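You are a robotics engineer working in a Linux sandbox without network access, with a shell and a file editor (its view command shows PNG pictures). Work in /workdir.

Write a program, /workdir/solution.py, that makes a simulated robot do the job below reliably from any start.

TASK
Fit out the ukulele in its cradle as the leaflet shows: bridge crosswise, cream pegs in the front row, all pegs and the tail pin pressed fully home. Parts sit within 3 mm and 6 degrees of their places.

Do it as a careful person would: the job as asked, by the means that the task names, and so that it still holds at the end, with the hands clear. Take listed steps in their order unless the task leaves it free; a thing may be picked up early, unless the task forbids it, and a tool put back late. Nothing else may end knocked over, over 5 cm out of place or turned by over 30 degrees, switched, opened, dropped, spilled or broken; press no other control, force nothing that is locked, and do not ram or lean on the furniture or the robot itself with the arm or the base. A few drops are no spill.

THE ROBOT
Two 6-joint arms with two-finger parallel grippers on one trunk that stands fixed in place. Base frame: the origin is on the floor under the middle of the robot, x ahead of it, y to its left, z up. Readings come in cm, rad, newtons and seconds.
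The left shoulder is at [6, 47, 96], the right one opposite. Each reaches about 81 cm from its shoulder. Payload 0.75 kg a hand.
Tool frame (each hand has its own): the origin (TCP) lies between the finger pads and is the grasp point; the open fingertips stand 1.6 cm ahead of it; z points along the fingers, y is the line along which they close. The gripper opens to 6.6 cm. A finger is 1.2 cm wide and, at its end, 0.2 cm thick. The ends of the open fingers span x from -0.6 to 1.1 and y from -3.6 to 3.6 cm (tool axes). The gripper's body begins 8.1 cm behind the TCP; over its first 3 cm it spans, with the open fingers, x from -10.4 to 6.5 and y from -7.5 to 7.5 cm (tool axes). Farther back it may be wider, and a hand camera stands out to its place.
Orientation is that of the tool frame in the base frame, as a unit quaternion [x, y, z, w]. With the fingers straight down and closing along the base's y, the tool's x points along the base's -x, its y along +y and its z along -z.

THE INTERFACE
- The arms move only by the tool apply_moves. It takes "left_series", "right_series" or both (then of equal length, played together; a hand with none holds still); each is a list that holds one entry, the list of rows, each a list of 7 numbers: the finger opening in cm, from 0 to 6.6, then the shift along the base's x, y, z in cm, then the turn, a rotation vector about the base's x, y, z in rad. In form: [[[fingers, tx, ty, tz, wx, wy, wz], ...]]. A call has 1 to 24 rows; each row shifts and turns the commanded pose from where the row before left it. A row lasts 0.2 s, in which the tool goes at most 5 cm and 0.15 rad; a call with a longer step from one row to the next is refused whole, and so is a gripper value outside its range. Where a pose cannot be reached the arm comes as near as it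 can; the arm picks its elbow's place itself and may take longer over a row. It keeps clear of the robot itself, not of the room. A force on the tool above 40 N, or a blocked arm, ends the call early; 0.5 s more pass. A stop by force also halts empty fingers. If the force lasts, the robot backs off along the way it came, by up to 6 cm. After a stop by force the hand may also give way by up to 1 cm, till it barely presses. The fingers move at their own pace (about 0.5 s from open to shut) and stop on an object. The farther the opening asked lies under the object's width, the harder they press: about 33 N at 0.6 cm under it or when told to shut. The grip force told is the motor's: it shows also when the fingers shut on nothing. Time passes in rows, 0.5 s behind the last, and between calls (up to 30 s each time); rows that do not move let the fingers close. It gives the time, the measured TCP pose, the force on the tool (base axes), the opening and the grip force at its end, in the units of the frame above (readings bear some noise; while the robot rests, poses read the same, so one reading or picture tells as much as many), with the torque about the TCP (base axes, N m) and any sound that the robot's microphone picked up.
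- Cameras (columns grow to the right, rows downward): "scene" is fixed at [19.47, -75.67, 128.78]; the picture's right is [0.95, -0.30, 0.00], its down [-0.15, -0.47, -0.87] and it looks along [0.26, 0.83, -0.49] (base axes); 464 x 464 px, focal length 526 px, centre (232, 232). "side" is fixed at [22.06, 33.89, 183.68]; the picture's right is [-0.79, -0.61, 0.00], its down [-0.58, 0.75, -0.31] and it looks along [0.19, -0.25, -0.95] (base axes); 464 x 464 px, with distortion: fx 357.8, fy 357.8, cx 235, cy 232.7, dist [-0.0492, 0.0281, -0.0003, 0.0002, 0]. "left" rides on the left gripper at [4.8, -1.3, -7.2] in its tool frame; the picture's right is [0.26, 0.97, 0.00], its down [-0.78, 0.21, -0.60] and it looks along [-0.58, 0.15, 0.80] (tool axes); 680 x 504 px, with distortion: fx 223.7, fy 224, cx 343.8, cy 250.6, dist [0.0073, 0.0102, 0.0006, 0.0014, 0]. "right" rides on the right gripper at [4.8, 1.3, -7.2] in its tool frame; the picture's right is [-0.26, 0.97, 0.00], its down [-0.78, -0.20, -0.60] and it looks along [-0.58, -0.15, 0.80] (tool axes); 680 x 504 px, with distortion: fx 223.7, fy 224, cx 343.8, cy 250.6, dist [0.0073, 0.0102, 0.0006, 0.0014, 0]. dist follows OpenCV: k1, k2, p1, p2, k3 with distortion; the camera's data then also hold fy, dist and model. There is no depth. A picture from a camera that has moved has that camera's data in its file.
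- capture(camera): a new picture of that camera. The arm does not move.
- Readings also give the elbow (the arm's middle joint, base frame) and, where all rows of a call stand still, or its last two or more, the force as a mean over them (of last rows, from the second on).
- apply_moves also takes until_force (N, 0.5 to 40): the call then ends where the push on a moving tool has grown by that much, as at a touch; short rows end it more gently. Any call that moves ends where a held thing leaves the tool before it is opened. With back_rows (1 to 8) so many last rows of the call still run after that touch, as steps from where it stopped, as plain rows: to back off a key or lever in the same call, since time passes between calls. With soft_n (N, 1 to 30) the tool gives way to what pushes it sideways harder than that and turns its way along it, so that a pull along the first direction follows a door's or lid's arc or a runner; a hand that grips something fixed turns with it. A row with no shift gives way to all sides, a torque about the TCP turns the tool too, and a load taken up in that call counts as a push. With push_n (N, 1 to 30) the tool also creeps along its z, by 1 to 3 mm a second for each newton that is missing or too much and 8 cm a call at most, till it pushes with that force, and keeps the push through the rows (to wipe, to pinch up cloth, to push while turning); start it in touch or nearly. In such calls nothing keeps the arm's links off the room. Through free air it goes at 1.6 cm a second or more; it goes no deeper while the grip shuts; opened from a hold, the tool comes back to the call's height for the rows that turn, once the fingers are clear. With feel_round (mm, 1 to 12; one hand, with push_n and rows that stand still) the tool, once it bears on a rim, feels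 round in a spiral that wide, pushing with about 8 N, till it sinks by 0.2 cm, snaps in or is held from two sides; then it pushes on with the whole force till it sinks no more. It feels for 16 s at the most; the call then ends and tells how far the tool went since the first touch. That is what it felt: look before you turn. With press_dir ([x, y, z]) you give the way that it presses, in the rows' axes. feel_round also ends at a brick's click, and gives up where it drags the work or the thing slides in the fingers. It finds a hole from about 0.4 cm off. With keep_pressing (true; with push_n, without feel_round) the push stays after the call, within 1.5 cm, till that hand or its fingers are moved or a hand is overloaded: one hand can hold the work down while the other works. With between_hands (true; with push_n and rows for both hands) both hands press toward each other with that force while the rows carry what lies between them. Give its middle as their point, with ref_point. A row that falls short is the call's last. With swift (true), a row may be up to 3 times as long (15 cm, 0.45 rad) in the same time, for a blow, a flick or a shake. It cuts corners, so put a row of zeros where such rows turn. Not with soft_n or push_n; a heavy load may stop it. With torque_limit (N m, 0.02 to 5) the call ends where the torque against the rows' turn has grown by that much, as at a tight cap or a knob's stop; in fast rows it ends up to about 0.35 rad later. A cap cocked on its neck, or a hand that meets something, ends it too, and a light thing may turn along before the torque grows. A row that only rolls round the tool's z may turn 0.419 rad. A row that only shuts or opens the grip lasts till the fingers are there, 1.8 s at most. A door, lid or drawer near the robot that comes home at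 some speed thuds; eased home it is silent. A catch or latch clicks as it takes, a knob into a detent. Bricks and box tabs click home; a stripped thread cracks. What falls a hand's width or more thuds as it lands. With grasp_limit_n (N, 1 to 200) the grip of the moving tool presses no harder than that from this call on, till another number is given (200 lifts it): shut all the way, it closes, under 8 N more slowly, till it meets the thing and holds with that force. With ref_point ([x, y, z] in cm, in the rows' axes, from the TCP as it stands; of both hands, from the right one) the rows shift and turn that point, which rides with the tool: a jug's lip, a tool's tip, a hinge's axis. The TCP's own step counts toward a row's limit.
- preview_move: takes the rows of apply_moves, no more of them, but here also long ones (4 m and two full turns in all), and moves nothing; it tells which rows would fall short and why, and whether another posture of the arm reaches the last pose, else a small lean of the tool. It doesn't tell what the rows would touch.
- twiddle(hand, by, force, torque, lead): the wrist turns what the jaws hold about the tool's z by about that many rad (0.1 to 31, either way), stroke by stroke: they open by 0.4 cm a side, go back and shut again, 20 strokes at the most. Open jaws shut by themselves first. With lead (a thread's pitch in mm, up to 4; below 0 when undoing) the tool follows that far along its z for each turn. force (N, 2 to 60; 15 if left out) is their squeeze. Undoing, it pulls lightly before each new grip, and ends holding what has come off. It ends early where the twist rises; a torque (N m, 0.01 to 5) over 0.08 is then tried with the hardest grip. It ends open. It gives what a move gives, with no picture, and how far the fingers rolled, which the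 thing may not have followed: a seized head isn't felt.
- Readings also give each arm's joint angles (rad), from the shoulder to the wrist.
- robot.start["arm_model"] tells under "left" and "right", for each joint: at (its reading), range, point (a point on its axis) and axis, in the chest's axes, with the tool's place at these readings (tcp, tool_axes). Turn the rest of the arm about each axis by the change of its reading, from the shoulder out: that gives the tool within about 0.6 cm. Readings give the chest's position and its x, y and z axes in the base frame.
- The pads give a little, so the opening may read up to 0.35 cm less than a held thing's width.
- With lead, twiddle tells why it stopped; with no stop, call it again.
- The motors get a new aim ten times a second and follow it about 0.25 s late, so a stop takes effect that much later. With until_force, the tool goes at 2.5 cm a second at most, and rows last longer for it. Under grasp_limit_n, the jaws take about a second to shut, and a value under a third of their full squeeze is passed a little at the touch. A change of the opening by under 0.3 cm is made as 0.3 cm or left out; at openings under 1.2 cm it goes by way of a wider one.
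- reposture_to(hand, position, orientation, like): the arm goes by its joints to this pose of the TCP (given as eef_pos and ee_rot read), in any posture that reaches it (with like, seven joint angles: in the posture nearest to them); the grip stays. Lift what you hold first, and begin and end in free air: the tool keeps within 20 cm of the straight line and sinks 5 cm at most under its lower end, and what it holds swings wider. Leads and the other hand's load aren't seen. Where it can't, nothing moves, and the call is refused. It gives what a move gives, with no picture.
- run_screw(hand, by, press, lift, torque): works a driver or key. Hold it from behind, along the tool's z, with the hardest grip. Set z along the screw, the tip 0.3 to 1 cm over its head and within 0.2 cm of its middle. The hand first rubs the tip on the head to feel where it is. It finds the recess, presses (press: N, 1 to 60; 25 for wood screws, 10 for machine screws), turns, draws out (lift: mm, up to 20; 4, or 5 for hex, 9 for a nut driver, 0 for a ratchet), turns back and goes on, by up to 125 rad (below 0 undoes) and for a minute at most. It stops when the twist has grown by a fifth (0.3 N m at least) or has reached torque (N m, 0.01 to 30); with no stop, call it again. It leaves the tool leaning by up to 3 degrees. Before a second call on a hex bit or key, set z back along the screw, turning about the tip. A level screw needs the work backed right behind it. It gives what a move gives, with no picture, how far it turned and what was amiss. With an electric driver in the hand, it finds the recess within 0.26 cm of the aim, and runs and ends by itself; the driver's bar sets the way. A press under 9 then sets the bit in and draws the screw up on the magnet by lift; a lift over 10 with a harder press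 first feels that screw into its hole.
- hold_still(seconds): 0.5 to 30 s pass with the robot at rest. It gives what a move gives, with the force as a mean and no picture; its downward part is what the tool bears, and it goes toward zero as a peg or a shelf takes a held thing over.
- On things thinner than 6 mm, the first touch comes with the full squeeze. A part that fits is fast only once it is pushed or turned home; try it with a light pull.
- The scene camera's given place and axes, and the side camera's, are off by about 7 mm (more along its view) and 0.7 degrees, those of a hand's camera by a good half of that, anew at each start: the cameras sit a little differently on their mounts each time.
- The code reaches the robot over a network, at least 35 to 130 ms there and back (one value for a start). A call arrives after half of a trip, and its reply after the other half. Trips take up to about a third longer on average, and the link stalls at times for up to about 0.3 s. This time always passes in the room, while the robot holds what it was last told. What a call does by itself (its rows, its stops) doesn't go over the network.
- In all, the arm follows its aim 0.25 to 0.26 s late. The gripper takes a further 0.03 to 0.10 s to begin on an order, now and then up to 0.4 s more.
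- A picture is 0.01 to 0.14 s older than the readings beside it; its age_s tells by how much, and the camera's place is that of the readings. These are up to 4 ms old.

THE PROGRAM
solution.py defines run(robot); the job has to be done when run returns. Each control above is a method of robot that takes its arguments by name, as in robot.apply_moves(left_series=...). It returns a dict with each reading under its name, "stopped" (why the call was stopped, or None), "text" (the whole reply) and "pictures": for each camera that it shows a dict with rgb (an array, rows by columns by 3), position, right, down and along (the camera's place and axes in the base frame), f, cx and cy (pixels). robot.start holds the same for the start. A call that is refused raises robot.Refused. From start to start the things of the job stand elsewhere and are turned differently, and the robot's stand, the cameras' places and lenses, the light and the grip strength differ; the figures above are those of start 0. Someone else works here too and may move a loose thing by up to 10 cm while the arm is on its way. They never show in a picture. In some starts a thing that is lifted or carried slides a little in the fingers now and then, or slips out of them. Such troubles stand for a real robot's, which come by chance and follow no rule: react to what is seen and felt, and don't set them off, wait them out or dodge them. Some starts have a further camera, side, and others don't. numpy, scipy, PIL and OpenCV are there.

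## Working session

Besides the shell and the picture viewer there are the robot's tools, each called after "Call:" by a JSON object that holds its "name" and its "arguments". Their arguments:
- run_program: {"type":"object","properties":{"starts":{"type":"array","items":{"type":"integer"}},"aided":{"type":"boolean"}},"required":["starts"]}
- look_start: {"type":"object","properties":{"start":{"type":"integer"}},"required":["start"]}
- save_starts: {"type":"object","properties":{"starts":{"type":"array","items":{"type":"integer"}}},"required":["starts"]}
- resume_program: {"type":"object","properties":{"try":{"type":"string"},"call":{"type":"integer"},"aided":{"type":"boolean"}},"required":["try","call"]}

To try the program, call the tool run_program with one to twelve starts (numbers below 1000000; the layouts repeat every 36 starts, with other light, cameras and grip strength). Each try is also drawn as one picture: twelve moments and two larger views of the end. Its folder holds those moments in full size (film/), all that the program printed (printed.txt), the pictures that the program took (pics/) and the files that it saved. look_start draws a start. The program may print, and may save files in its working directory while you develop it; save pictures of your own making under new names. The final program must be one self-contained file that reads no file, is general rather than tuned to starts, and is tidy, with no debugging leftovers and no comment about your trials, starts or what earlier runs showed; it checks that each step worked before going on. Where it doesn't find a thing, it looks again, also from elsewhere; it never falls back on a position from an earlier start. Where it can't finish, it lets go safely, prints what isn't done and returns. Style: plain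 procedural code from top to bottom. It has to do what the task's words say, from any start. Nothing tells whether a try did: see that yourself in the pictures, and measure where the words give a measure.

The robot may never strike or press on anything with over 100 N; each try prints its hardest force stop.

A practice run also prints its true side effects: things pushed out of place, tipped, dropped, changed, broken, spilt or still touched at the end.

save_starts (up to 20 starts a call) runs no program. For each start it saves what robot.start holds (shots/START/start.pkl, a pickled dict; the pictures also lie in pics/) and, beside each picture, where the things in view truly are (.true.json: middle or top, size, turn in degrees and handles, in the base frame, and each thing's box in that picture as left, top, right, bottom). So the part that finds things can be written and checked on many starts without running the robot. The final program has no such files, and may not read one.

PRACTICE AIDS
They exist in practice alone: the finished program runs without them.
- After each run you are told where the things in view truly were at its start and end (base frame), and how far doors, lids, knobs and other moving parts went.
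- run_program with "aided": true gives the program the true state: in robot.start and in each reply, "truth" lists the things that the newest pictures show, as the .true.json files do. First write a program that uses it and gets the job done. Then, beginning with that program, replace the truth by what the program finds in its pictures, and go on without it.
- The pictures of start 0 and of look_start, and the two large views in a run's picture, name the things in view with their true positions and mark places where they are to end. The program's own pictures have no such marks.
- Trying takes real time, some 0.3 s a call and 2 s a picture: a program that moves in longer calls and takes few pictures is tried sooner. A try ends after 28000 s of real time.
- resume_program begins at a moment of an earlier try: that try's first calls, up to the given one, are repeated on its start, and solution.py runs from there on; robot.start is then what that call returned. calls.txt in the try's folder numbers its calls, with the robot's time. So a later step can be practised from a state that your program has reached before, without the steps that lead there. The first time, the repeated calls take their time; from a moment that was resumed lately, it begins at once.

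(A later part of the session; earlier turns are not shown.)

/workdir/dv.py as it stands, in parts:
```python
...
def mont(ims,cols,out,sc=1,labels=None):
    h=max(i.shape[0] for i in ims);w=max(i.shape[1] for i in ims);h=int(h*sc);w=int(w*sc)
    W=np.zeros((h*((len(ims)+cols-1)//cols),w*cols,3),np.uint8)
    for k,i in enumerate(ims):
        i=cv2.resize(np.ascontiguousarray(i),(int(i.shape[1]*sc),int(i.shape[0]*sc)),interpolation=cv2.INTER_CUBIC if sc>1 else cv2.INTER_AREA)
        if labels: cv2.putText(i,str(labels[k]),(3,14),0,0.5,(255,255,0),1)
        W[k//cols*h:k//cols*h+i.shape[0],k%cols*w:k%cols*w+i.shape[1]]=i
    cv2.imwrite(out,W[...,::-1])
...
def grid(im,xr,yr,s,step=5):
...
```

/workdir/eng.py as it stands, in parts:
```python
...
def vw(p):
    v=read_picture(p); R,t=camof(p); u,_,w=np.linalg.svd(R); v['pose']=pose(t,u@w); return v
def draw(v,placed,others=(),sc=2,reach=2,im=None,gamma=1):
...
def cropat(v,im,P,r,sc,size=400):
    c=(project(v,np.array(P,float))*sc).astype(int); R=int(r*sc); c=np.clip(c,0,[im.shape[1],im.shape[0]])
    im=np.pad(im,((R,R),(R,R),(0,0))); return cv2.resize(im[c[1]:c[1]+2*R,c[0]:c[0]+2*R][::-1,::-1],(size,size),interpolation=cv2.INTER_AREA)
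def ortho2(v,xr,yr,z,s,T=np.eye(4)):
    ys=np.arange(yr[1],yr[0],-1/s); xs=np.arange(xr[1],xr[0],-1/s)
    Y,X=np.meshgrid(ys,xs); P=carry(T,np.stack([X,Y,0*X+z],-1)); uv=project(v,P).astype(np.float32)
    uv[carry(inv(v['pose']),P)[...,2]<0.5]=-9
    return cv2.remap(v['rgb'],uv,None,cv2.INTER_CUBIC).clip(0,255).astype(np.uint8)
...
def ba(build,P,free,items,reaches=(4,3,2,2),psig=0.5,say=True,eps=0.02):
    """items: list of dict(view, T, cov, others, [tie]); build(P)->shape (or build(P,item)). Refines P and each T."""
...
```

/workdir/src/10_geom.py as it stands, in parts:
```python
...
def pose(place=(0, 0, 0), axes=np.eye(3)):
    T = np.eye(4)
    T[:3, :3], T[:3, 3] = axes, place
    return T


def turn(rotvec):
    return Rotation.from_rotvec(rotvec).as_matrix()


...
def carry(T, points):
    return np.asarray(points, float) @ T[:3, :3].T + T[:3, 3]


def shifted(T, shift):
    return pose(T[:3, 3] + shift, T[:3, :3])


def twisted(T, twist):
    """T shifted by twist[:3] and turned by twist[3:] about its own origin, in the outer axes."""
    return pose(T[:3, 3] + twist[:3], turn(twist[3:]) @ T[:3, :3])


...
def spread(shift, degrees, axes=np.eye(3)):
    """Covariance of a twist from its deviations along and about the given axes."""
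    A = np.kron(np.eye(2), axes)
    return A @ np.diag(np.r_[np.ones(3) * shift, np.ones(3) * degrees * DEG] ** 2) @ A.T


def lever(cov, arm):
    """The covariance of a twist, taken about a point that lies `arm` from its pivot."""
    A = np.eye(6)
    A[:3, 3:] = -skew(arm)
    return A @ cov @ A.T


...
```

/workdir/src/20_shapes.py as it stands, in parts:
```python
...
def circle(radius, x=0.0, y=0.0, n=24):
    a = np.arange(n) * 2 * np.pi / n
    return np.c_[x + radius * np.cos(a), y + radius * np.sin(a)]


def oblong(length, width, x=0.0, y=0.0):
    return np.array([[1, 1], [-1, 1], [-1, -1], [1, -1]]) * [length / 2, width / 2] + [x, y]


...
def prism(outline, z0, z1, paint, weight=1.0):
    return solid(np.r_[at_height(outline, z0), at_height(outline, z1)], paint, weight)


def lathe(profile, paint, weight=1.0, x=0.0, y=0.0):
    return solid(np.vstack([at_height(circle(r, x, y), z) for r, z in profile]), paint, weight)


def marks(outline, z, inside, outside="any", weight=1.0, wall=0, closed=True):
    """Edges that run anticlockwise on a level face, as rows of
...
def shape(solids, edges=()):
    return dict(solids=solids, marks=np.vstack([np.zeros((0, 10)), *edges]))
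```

View /workdir/v/m.png

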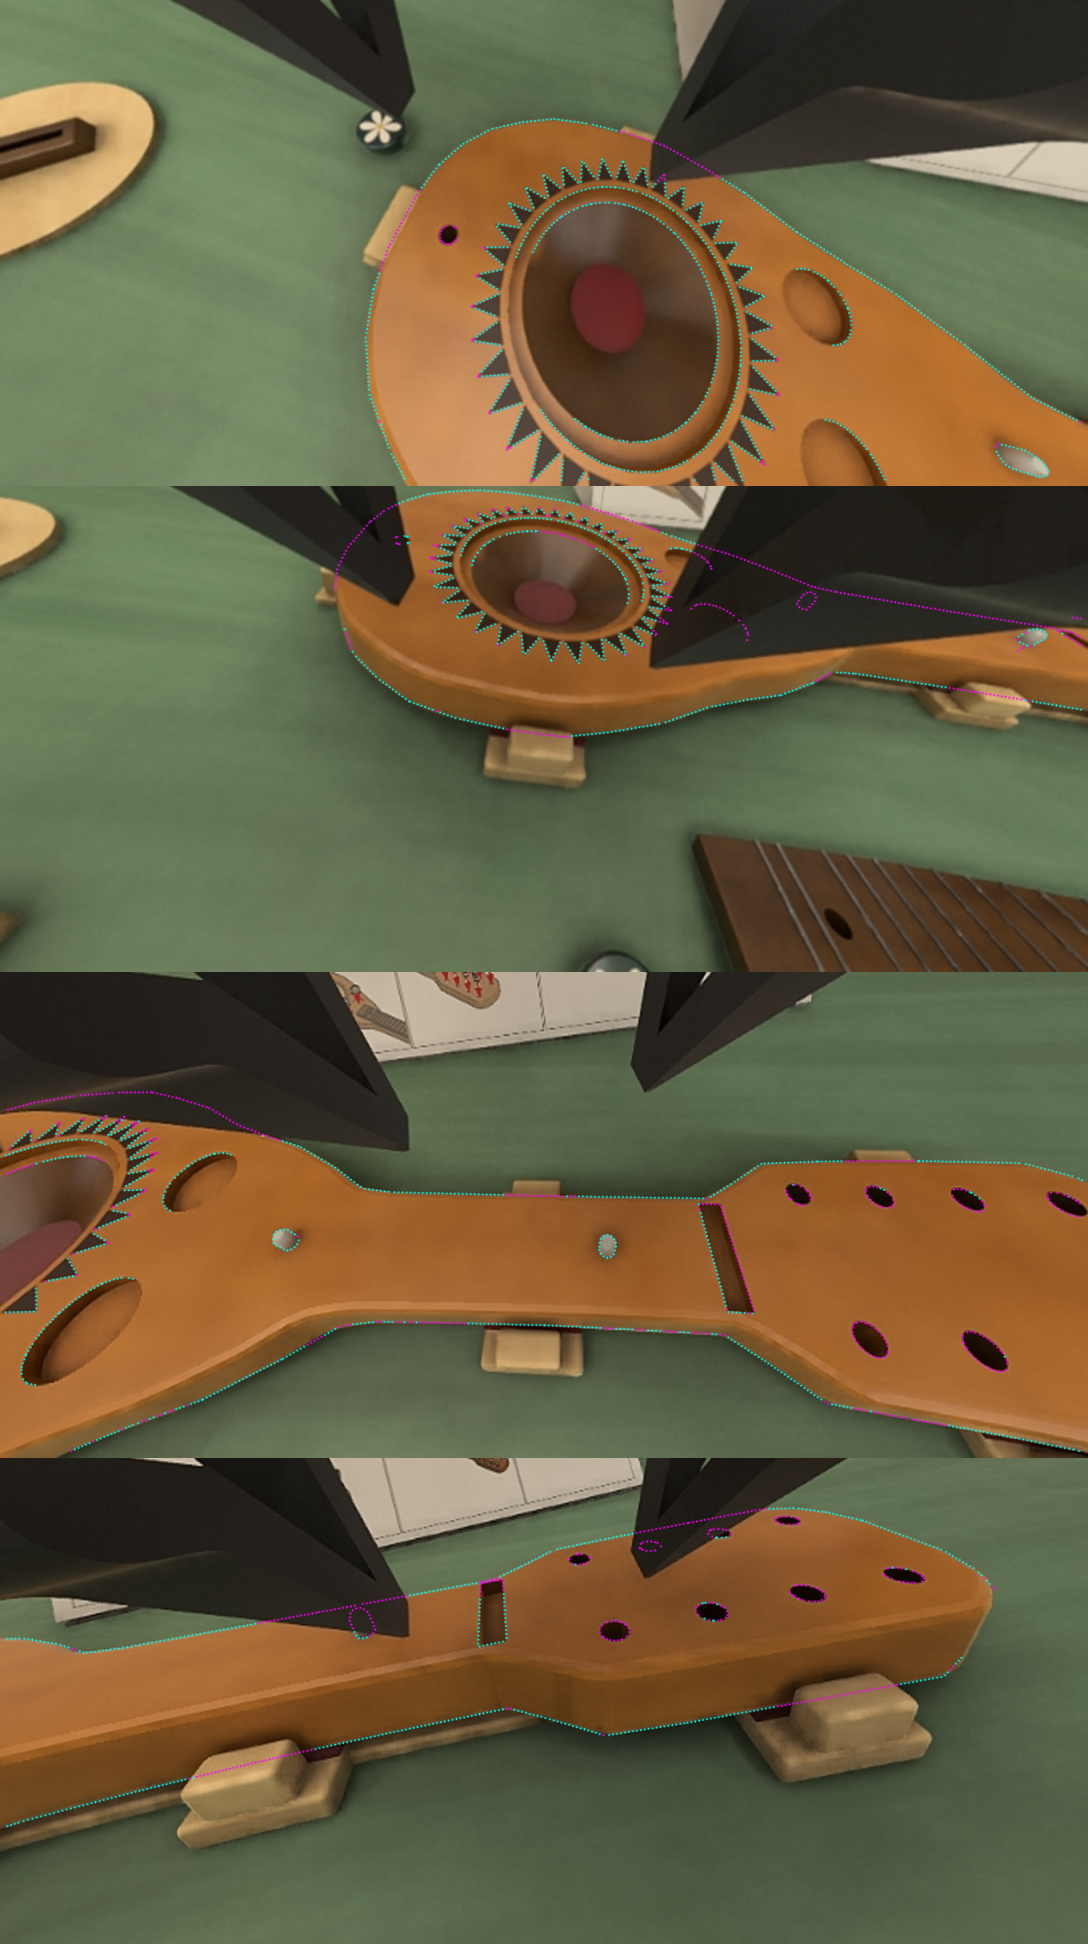

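```bash
cd /workdir; sed -i 's/"ink": .*/"ink": [(-0.10, 1.60), (-1.60, 0.45), (-4.00, -0.55)],/; s/"black": .*/"black": [(-0.15, 0.60), (-0.45, 0.45), (-4.00, -0.85)],/' src/20_shapes.py; cat > m4.py <<'E'
exec(open('/workdir/eng.py').read())
d=pickle.load(open('/workdir/runs/006_start15/data.pkl','rb'))['pics']; _,cams=pickle.load(open('/tmp/cams3.pkl','rb'))
V={}
for k in d:
    v=vw(d[k]['pic'])
    if k in cams: v['pose']=shifted(cams[k],[0,0,-.2])
    else:
        tw=np.r_[[0,-.45,-.3],np.array([-4.5,1,3.6])*DEG] if k[0]=='l' else np.r_[0,0,0,np.array([1,1.3,-3.3])*DEG]
        v['pose']=twisted(v['pose'],tw)
    V[k]=v
def run(build,P,free,ks,T,r,size=330,cols=5,gamma=1,blurs=(6,3,1.5),centre=(0,0,0),**kw):
    items=[]
    for k in ks:
        v=V[k];cov=lever(spread(.6,2),T[:3,3]-v['pose'][:3,3])+spread(.1,1)
        f=fit(v,build(P),T,cov,blurs=blurs); items.append(dict(view=v,T=f['pose'],T0=T,cov=cov,k=k))
    P=ba(build,P,free,items,say=False,**kw)
    f=build(P); ims=[]
    for it in items:
        v=it['view']; dist=np.linalg.norm(it['T'][:3,3]-v['pose'][:3,3])
        ims.append(cropat(v,draw(v,[(f,it['T'])],sc=4,gamma=gamma),carry(it['T'],centre),r*224/dist,4,size))
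    return P,ims,items
def peg(p,paint,x=0,y=0):
    return [lathe([(p['cr'],p['c0']),(p['cr'],p['c1']),(p['nr'],p['c2'])],paint,1,x,y),lathe([(p['nr'],p['c1']),(p['nr'],p['h0'])],paint,1,x,y),
            lathe([(p['hb'],p['h0']),(p['hr'],p['h1']),(p['hr'],p['h2']),(p['ht'],3.9)],paint,1,x,y)]
def pin(p,x=0,y=0):
    return [lathe([(p['pcr'],p['c0']),(p['pcr'],p['pc1'])],'brass',1,x,y),lathe([(p['pb'],p['p0']),(.9,p['p1']),(.9,p['p2']),(p['pt'],3.2)],'brass',1,x,y)]
def rack(p):
    so=[prism(oblong(p['W'],p['L'],p['X'],p['Y']),-.4,p['c0'],'wood')]
    for k in range(4): so+=peg(p,'cream',-2.75,10-5*k)+peg(p,'black',2.75,10-5*k)
    return shape(so+pin(p,0,-10))
def board(p):
    return shape([prism(circle(5,n=48),0,p['t'],'wood'),prism(oblong(p['w'],p['l']),p['t'],1.8,'brown')],[marks(oblong(p['sw'],p['sl']),1.8,'ink','any',.5)])
def block(p):
    return shape([prism(oblong(p['W'],p['L'],p['X'],p['Y']),-.5,p['t'],'wood'),prism(oblong(4.4,.4),p['t'],1.9,'cream')],[marks(oblong(p['sl'],p['sw'],0,p['sy']),p['t'],'any','wood')])
if __name__=='__main__':
    P=dict(W=9,L=25,X=0,Y=0,c0=1.1,c1=1.3,c2=1.55,cr=.65,nr=.4,h0=2.1,h1=2.4,h2=3.5,hb=.55,hr=.78,ht=.55,pcr=.7,pc1=1.3,pb=.6,p0=1.5,p1=1.8,p2=2.8,pt=.55)
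    P,i1,_=run(rack,P,list(P),['r36','r37','r38','r39','r41','l04'],pose([34.75,-45.5,74.4]),10,size=520,psig=.3,reaches=(8,6,4,3,2,2))
    mont(i1,3,'/workdir/v/m.png')
    P=dict(t=.6,w=1.6,l=5.6,sw=.45,sl=4.5)
    P,i2,_=run(board,P,list(P),['l09','l10','l11','l18','l00'],pose([48.1,33.4,74],turn([0,0,-132*DEG])),7,psig=.3)
    P=dict(W=6.5,L=9,X=0,Y=-2.5,t=.6,sl=3.7,sw=.9,sy=-5)
    P,i3,_=run(block,P,list(P),['l12','l13','l14','l15','l06'],pose([34,23.5,74.5]),7,psig=.5,reaches=(10,8,6,4,3,2,2),centre=(0,-2,0))
    mont(i2+i3,5,'/workdir/v/m2.png')
E
python3 m4.py
```

```text
W=9.434(0.015), L=23.915(0.028), X=-0.014(0.010), Y=-0.001(0.015), c0=1.351(0.013), c1=1.560(0.015), c2=1.369(0.266), cr=0.675(0.004), nr=0.357(0.009), h0=2.393(0.034), h1=2.573(0.019), h2=3.622(0.013), hb=0.639(0.033), hr=0.798(0.002), ht=0.544(0.015), pcr=0.519(0.266), pc1=1.119(0.266), pb=0.681(0.068), p0=1.232(0.233), p1=2.049(0.065), p2=2.847(0.023), pt=0.565(0.020)
t=0.693(0.019), w=1.751(0.010), l=5.338(0.018), sw=0.501(0.022), sl=4.469(0.069)
W=5.917(0.050), L=8.331(0.068), X=-0.028(0.017), Y=-2.208(0.024), t=0.499(0.017), sl=3.716(0.053), sw=1.155(0.100), sy=-5.123(0.066)
```

View /workdir/v/m.png

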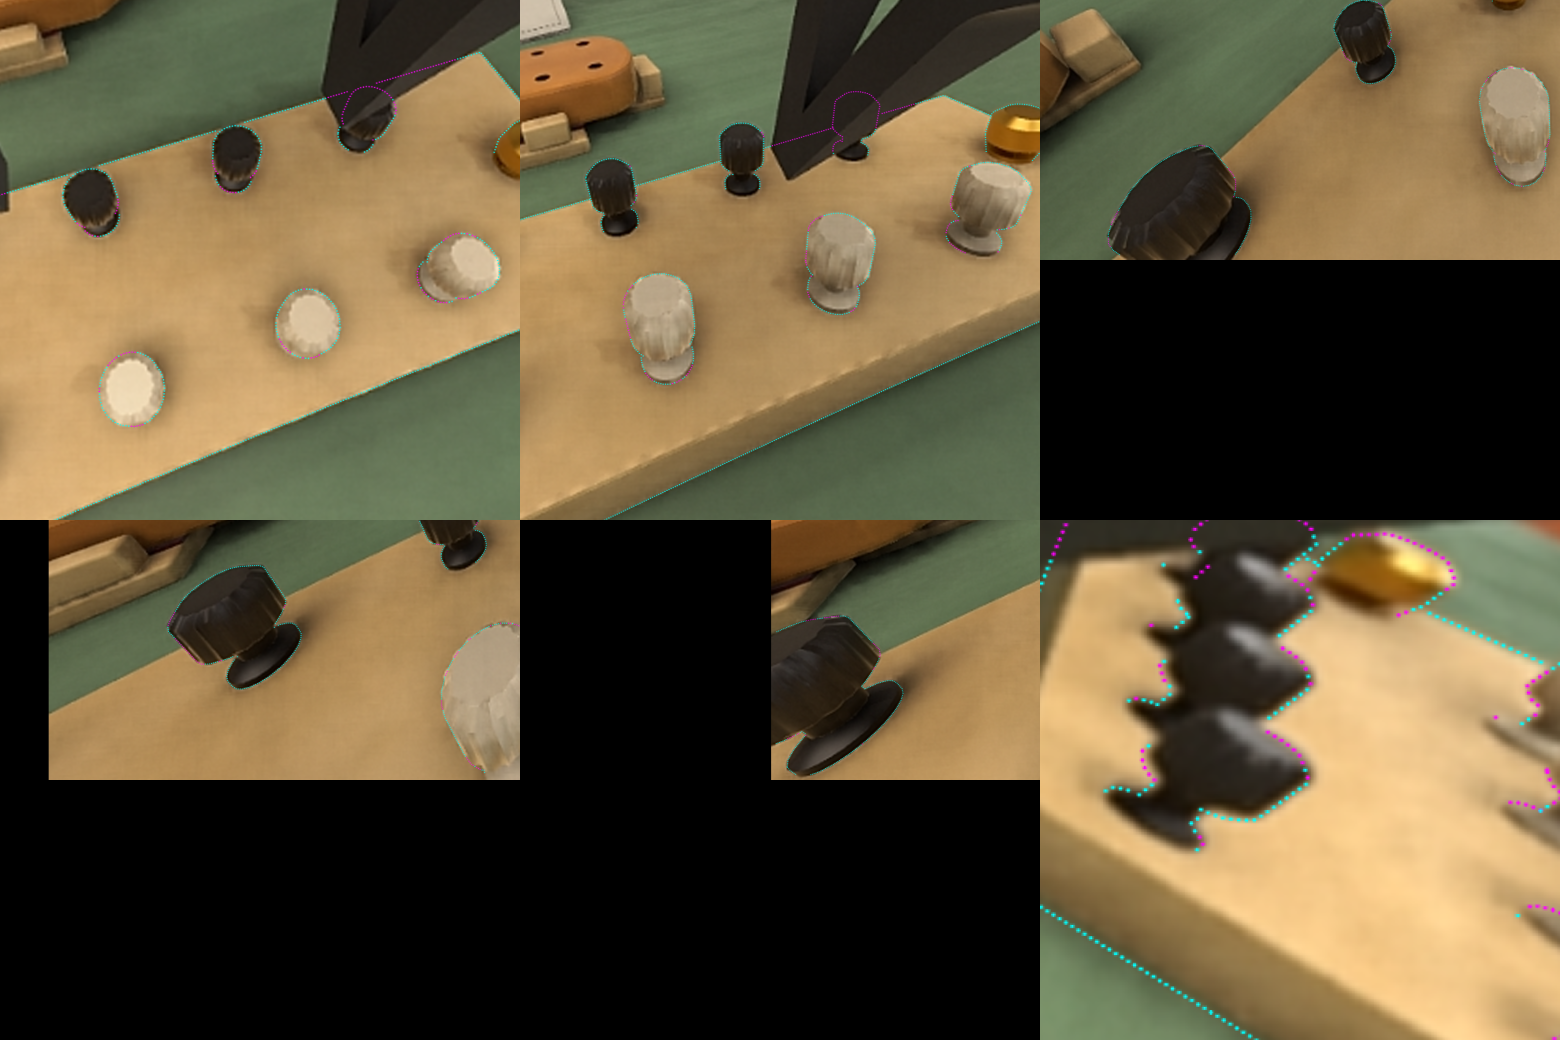

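View /workdir/v/m2.png

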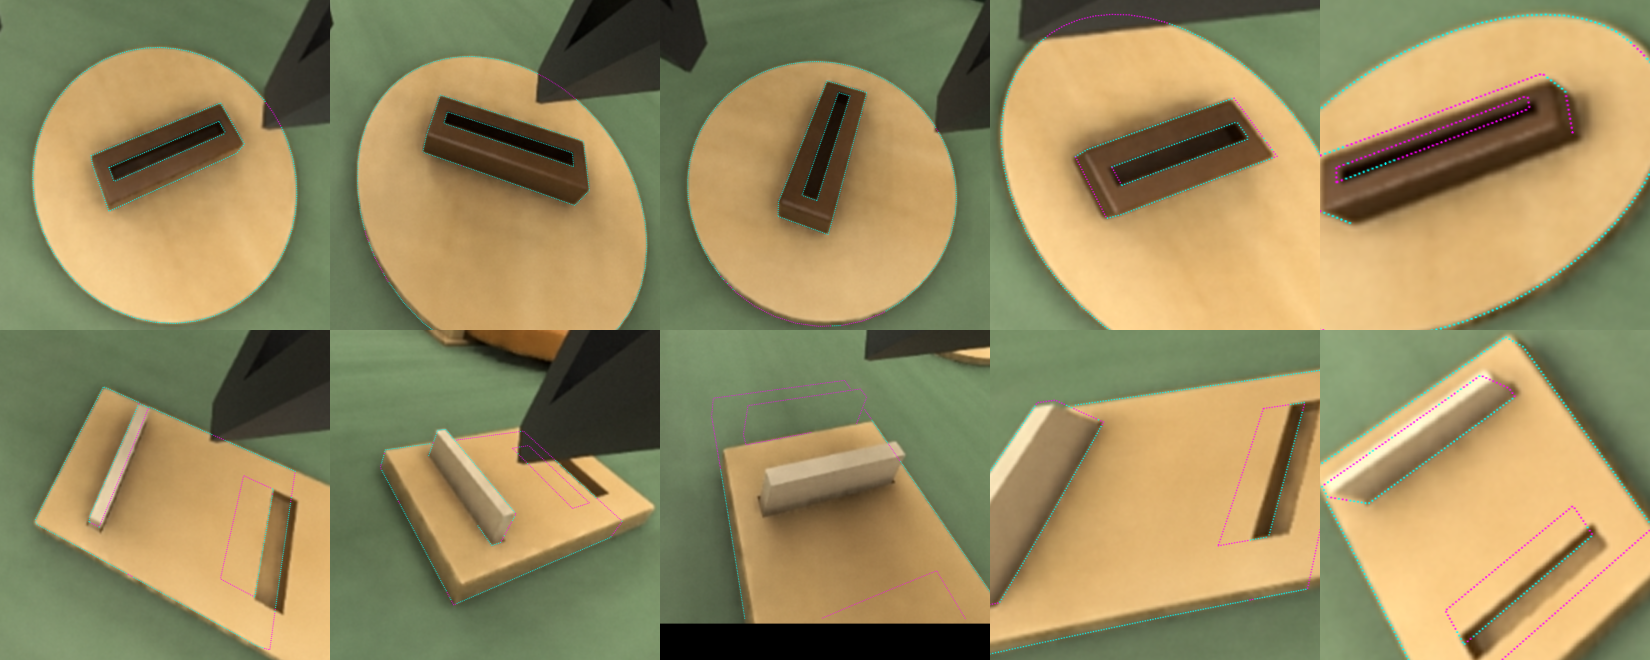

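```bash
cd /workdir; cat > m5.py <<'E'
__name__='x'
exec(open('/workdir/m4.py').read())
P=dict(W=6,L=10,X=0,Y=-3,t=.6,sl=3.7,sw=.9,sy=-6)
P,i3,_=run(block,P,list(P),['l12','l13','l14','l15','l06'],pose([34,23.5,74.5]),7,psig=.5,reaches=(8,6,4,3,2,2),centre=(0,-2,0))
def fret(p):
    o=np.array([(p['a'],10.2),(-p['a'],10.2),(-p['b'],-10.2),(p['b'],-10.2)])
    return shape([prism(o,0,p['t'],'brown')],[marks(circle(p['r'],0,p[k],12),p['t'],'ink','any') for k in('h1','h2')])
P=dict(a=2.1,b=1.9,t=.8,r=.33,h1=6.7,h2=-6.3)
T=pose([37.9,-13.8,74.5],turn([0,13*DEG,0]))
P,i4,it=run(fret,P,list(P),['r33','r34','r35','r27','l03'],T,12,psig=.2,gamma=.7)
oo=[grid(ortho2(i['view'],(-3,3),(-11,11),P['t']+.05,75,i['T']),(-3,3),(-11,11),75,1) for i in it[:1]+it[3:4]]
mont(oo,1,'/workdir/v/m2.png')
def med(p):
    e=[]
    for k in range(6):
        a=np.arange(12)*np.pi/6; o=np.c_[p['c']+p['l']*np.cos(a),p['w']*np.sin(a)*(1+p['e']*np.cos(a))]
        e.append(marks(np.roll(o,-7,0)[:11]@turn([0,0,k*60*DEG])[:2,:2].T,1.4,'petal','any',1,closed=False))
    return shape([lathe([(1.4,0),(1.4,p['h']),(p['r'],1.4)],'teal',.5)],e)
P=dict(c=.68,l=.55,w=.22,e=0.,h=1.25,r=1.28)
P,i5,_=run(med,P,list(P),['l16','l17','r29','r30'],pose([35.5,0,74],turn([0,0,-25*DEG])),2.5,psig=.2,gamma=.7,centre=(0,0,.7))
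def nut(p): return shape([prism(oblong(p['w'],3.6),0,p['h'],'black')])
P=dict(w=.8,h=1.8)
P,i6,_=run(nut,P,list(P),['l15','l16','l17','r30'],pose([32.1,5.4,74],turn([0,0,111*DEG])),3,psig=.2,gamma=.7,centre=(0,0,.9))
mont(i3+i4+i5+i6,5,'/workdir/v/m.png')
E
python3 m5.py
```

```text
W=5.862(0.038), L=9.959(0.064), X=-0.017(0.011), Y=-3.024(0.024), t=0.525(0.014), sl=3.643(0.033), sw=0.902(0.011), sy=-6.044(0.039)
a=2.073(0.010), b=2.049(0.016), t=0.870(0.026), r=0.347(0.012), h1=6.643(0.042), h2=-6.356(0.044)
c=0.721(0.024), l=0.450(0.024), w=0.262(0.007), e=0.108(0.091), h=1.199(0.037), r=1.233(0.029)
w=0.793(0.017), h=1.704(0.039)
```

View /workdir/v/m.png

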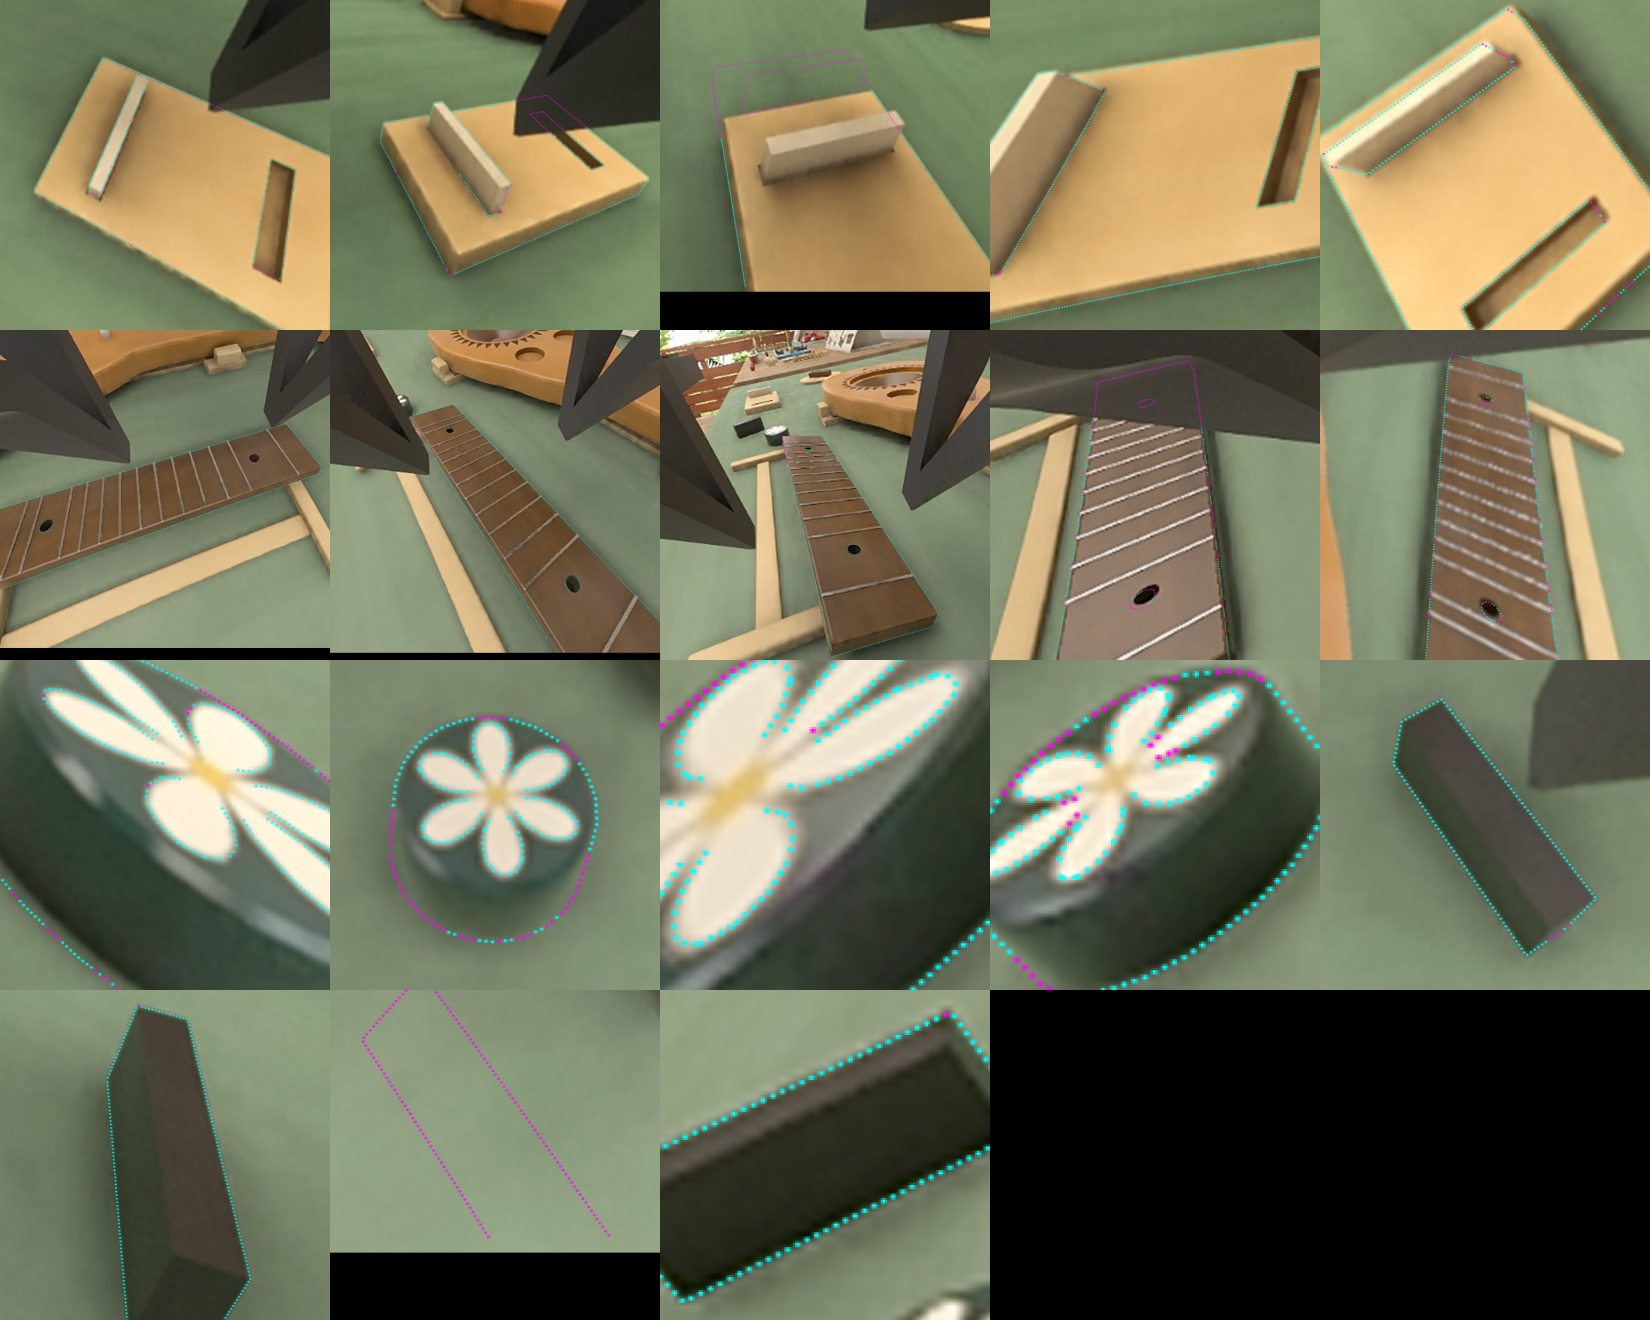

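View /workdir/v/m2.png

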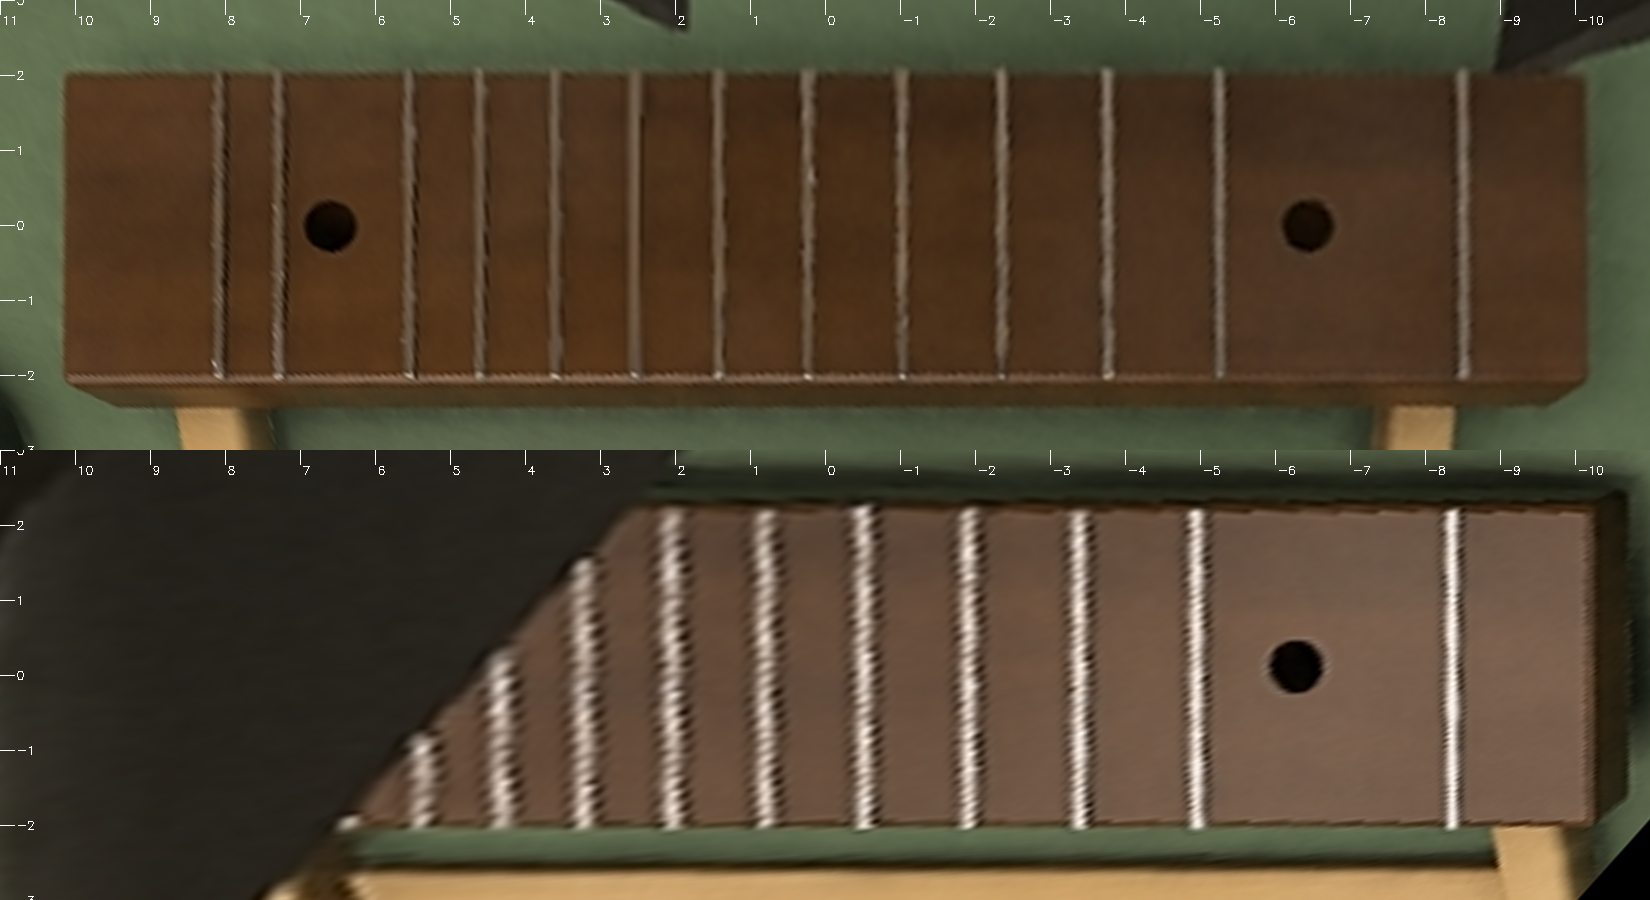

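```bash
cd /workdir; ls; ls runs; cat src/00_head.py src/10_geom.py src/20_shapes.py
```

```text
dv.py
e1.py
eng.py
eng0.py
explib.py
m1.py
m2.py
m3.py
m4.py
m5.py
mont.py
pics
runs
shots
solution.py
src
start0
v
003_start0
004_start0
005_start3
006_start15
"""Fits out the Tahitian ukulele in its cradle, in the order of the leaflet."""
import cv2
import numpy as np
from scipy.spatial import ConvexHull
from scipy.spatial.transform import Rotation

# ---------------------------------------------------------------- poses (4 x 4 matrices, cm)

UP = np.array([0.0, 0.0, 1.0])
DEG = np.pi / 180


def unit(v):
    v = np.asarray(v, float)
    return v / np.maximum(np.linalg.norm(v, axis=-1, keepdims=True), 1e-12)


def pose(place=(0, 0, 0), axes=np.eye(3)):
    T = np.eye(4)
    T[:3, :3], T[:3, 3] = axes, place
    return T


def turn(rotvec):
    return Rotation.from_rotvec(rotvec).as_matrix()


def spin(axis, degrees):
    return pose(axes=turn(np.eye(3)["xyz".index(axis)] * degrees * DEG))


def inv(T):
    return pose(-T[:3, :3].T @ T[:3, 3], T[:3, :3].T)


def carry(T, points):
    return np.asarray(points, float) @ T[:3, :3].T + T[:3, 3]


def shifted(T, shift):
    return pose(T[:3, 3] + shift, T[:3, :3])


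def twisted(T, twist):
    """T shifted by twist[:3] and turned by twist[3:] about its own origin, in the outer axes."""
    return pose(T[:3, 3] + twist[:3], turn(twist[3:]) @ T[:3, :3])


def twist_to(A, B):
    return np.r_[B[:3, 3] - A[:3, 3], Rotation.from_matrix(B[:3, :3] @ A[:3, :3].T).as_rotvec()]


def skew(v):
    v = np.asarray(v, float)
    o = np.zeros(v.shape[:-1])
    rows = [[o, -v[..., 2], v[..., 1]], [v[..., 2], o, -v[..., 0]], [-v[..., 1], v[..., 0], o]]
    return np.stack([np.stack(r, -1) for r in rows], -2)


def spread(shift, degrees, axes=np.eye(3)):
    """Covariance of a twist from its deviations along and about the given axes."""
    A = np.kron(np.eye(2), axes)
    return A @ np.diag(np.r_[np.ones(3) * shift, np.ones(3) * degrees * DEG] ** 2) @ A.T


def lever(cov, arm):
    """The covariance of a twist, taken about a point that lies `arm` from its pivot."""
    A = np.eye(6)
    A[:3, 3:] = -skew(arm)
    return A @ cov @ A.T


def heading(T):
    return np.arctan2(T[1, 0], T[0, 0]) / DEG


def lean(T):
    return np.arccos(np.clip(T[2, 2], -1, 1)) / DEG


# ---------------------------------------------------------------- shapes

# A paint is a box in (log red/green, log blue/green, log green), taken against the table's green.
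PAINTS = {
    "table": [(-0.09, 0.09), (-0.12, 0.12), (-0.85, 0.45)],
    "orange": [(0.46, 0.72), (-0.75, -0.03), (-0.62, 0.35)],
    "wood": [(0.31, 0.44), (-0.32, -0.04), (-0.40, 0.55)],
    "cream": [(0.18, 0.33), (-0.02, 0.25), (-0.45, 0.90)],
    "brown": [(0.30, 0.62), (-0.35, 0.15), (-1.50, -0.35)],
    "black": [(-0.15, 0.60), (-0.45, 0.45), (-4.00, -0.85)],
    "ink": [(-0.10, 1.60), (-1.60, 0.45), (-4.00, -0.55)],
    "brass": [(0.30, 0.85), (-2.20, -0.62), (-1.20, 0.80)],
    "teal": [(-0.35, 0.12), (-0.15, 0.35), (-2.00, -0.55)],
    "petal": [(0.12, 0.30), (0.02, 0.30), (0.35, 1.20)],
    "any": [(-9, 9), (-9, 9), (-9, 9)],
}
PAINT = {name: k for k, name in enumerate(PAINTS)}
PAINT_BOX = np.array(list(PAINTS.values()), np.float32)
PAINT_SOFT = np.array([0.05, 0.08, 0.14], np.float32)


def circle(radius, x=0.0, y=0.0, n=24):
    a = np.arange(n) * 2 * np.pi / n
    return np.c_[x + radius * np.cos(a), y + radius * np.sin(a)]


def oblong(length, width, x=0.0, y=0.0):
    return np.array([[1, 1], [-1, 1], [-1, -1], [1, -1]]) * [length / 2, width / 2] + [x, y]


def at_height(outline, z):
    return np.c_[outline, np.full(len(outline), float(z))]


def solid(points, paint, weight=1.0):
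    """A convex piece. Its outline in a picture is fitted with that weight."""
    points = np.asarray(points, float)
    planes = np.unique(np.round(ConvexHull(points).equations, 5), axis=0)
    middle = points.mean(0)
    return dict(points=points, planes=planes, paint=PAINT[paint], weight=weight, middle=middle,
                radius=np.linalg.norm(points - middle, axis=1).max())


def prism(outline, z0, z1, paint, weight=1.0):
    return solid(np.r_[at_height(outline, z0), at_height(outline, z1)], paint, weight)


def lathe(profile, paint, weight=1.0, x=0.0, y=0.0):
    return solid(np.vstack([at_height(circle(r, x, y), z) for r, z in profile]), paint, weight)


def marks(outline, z, inside, outside="any", weight=1.0, wall=0, closed=True):
    """Edges that run anticlockwise on a level face, as rows of
    start, end, inner paint, outer paint, weight, and the wall below (+1: seen, -1: hidden, 0: either)."""
    a = at_height(outline, z)
    rest = np.tile([PAINT[inside], PAINT[outside], weight, wall], (len(a), 1))
    rows = np.c_[a, np.roll(a, -1, 0), rest]
    return rows if closed else rows[:-1]


def shape(solids, edges=()):
    return dict(solids=solids, marks=np.vstack([np.zeros((0, 10)), *edges]))
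```

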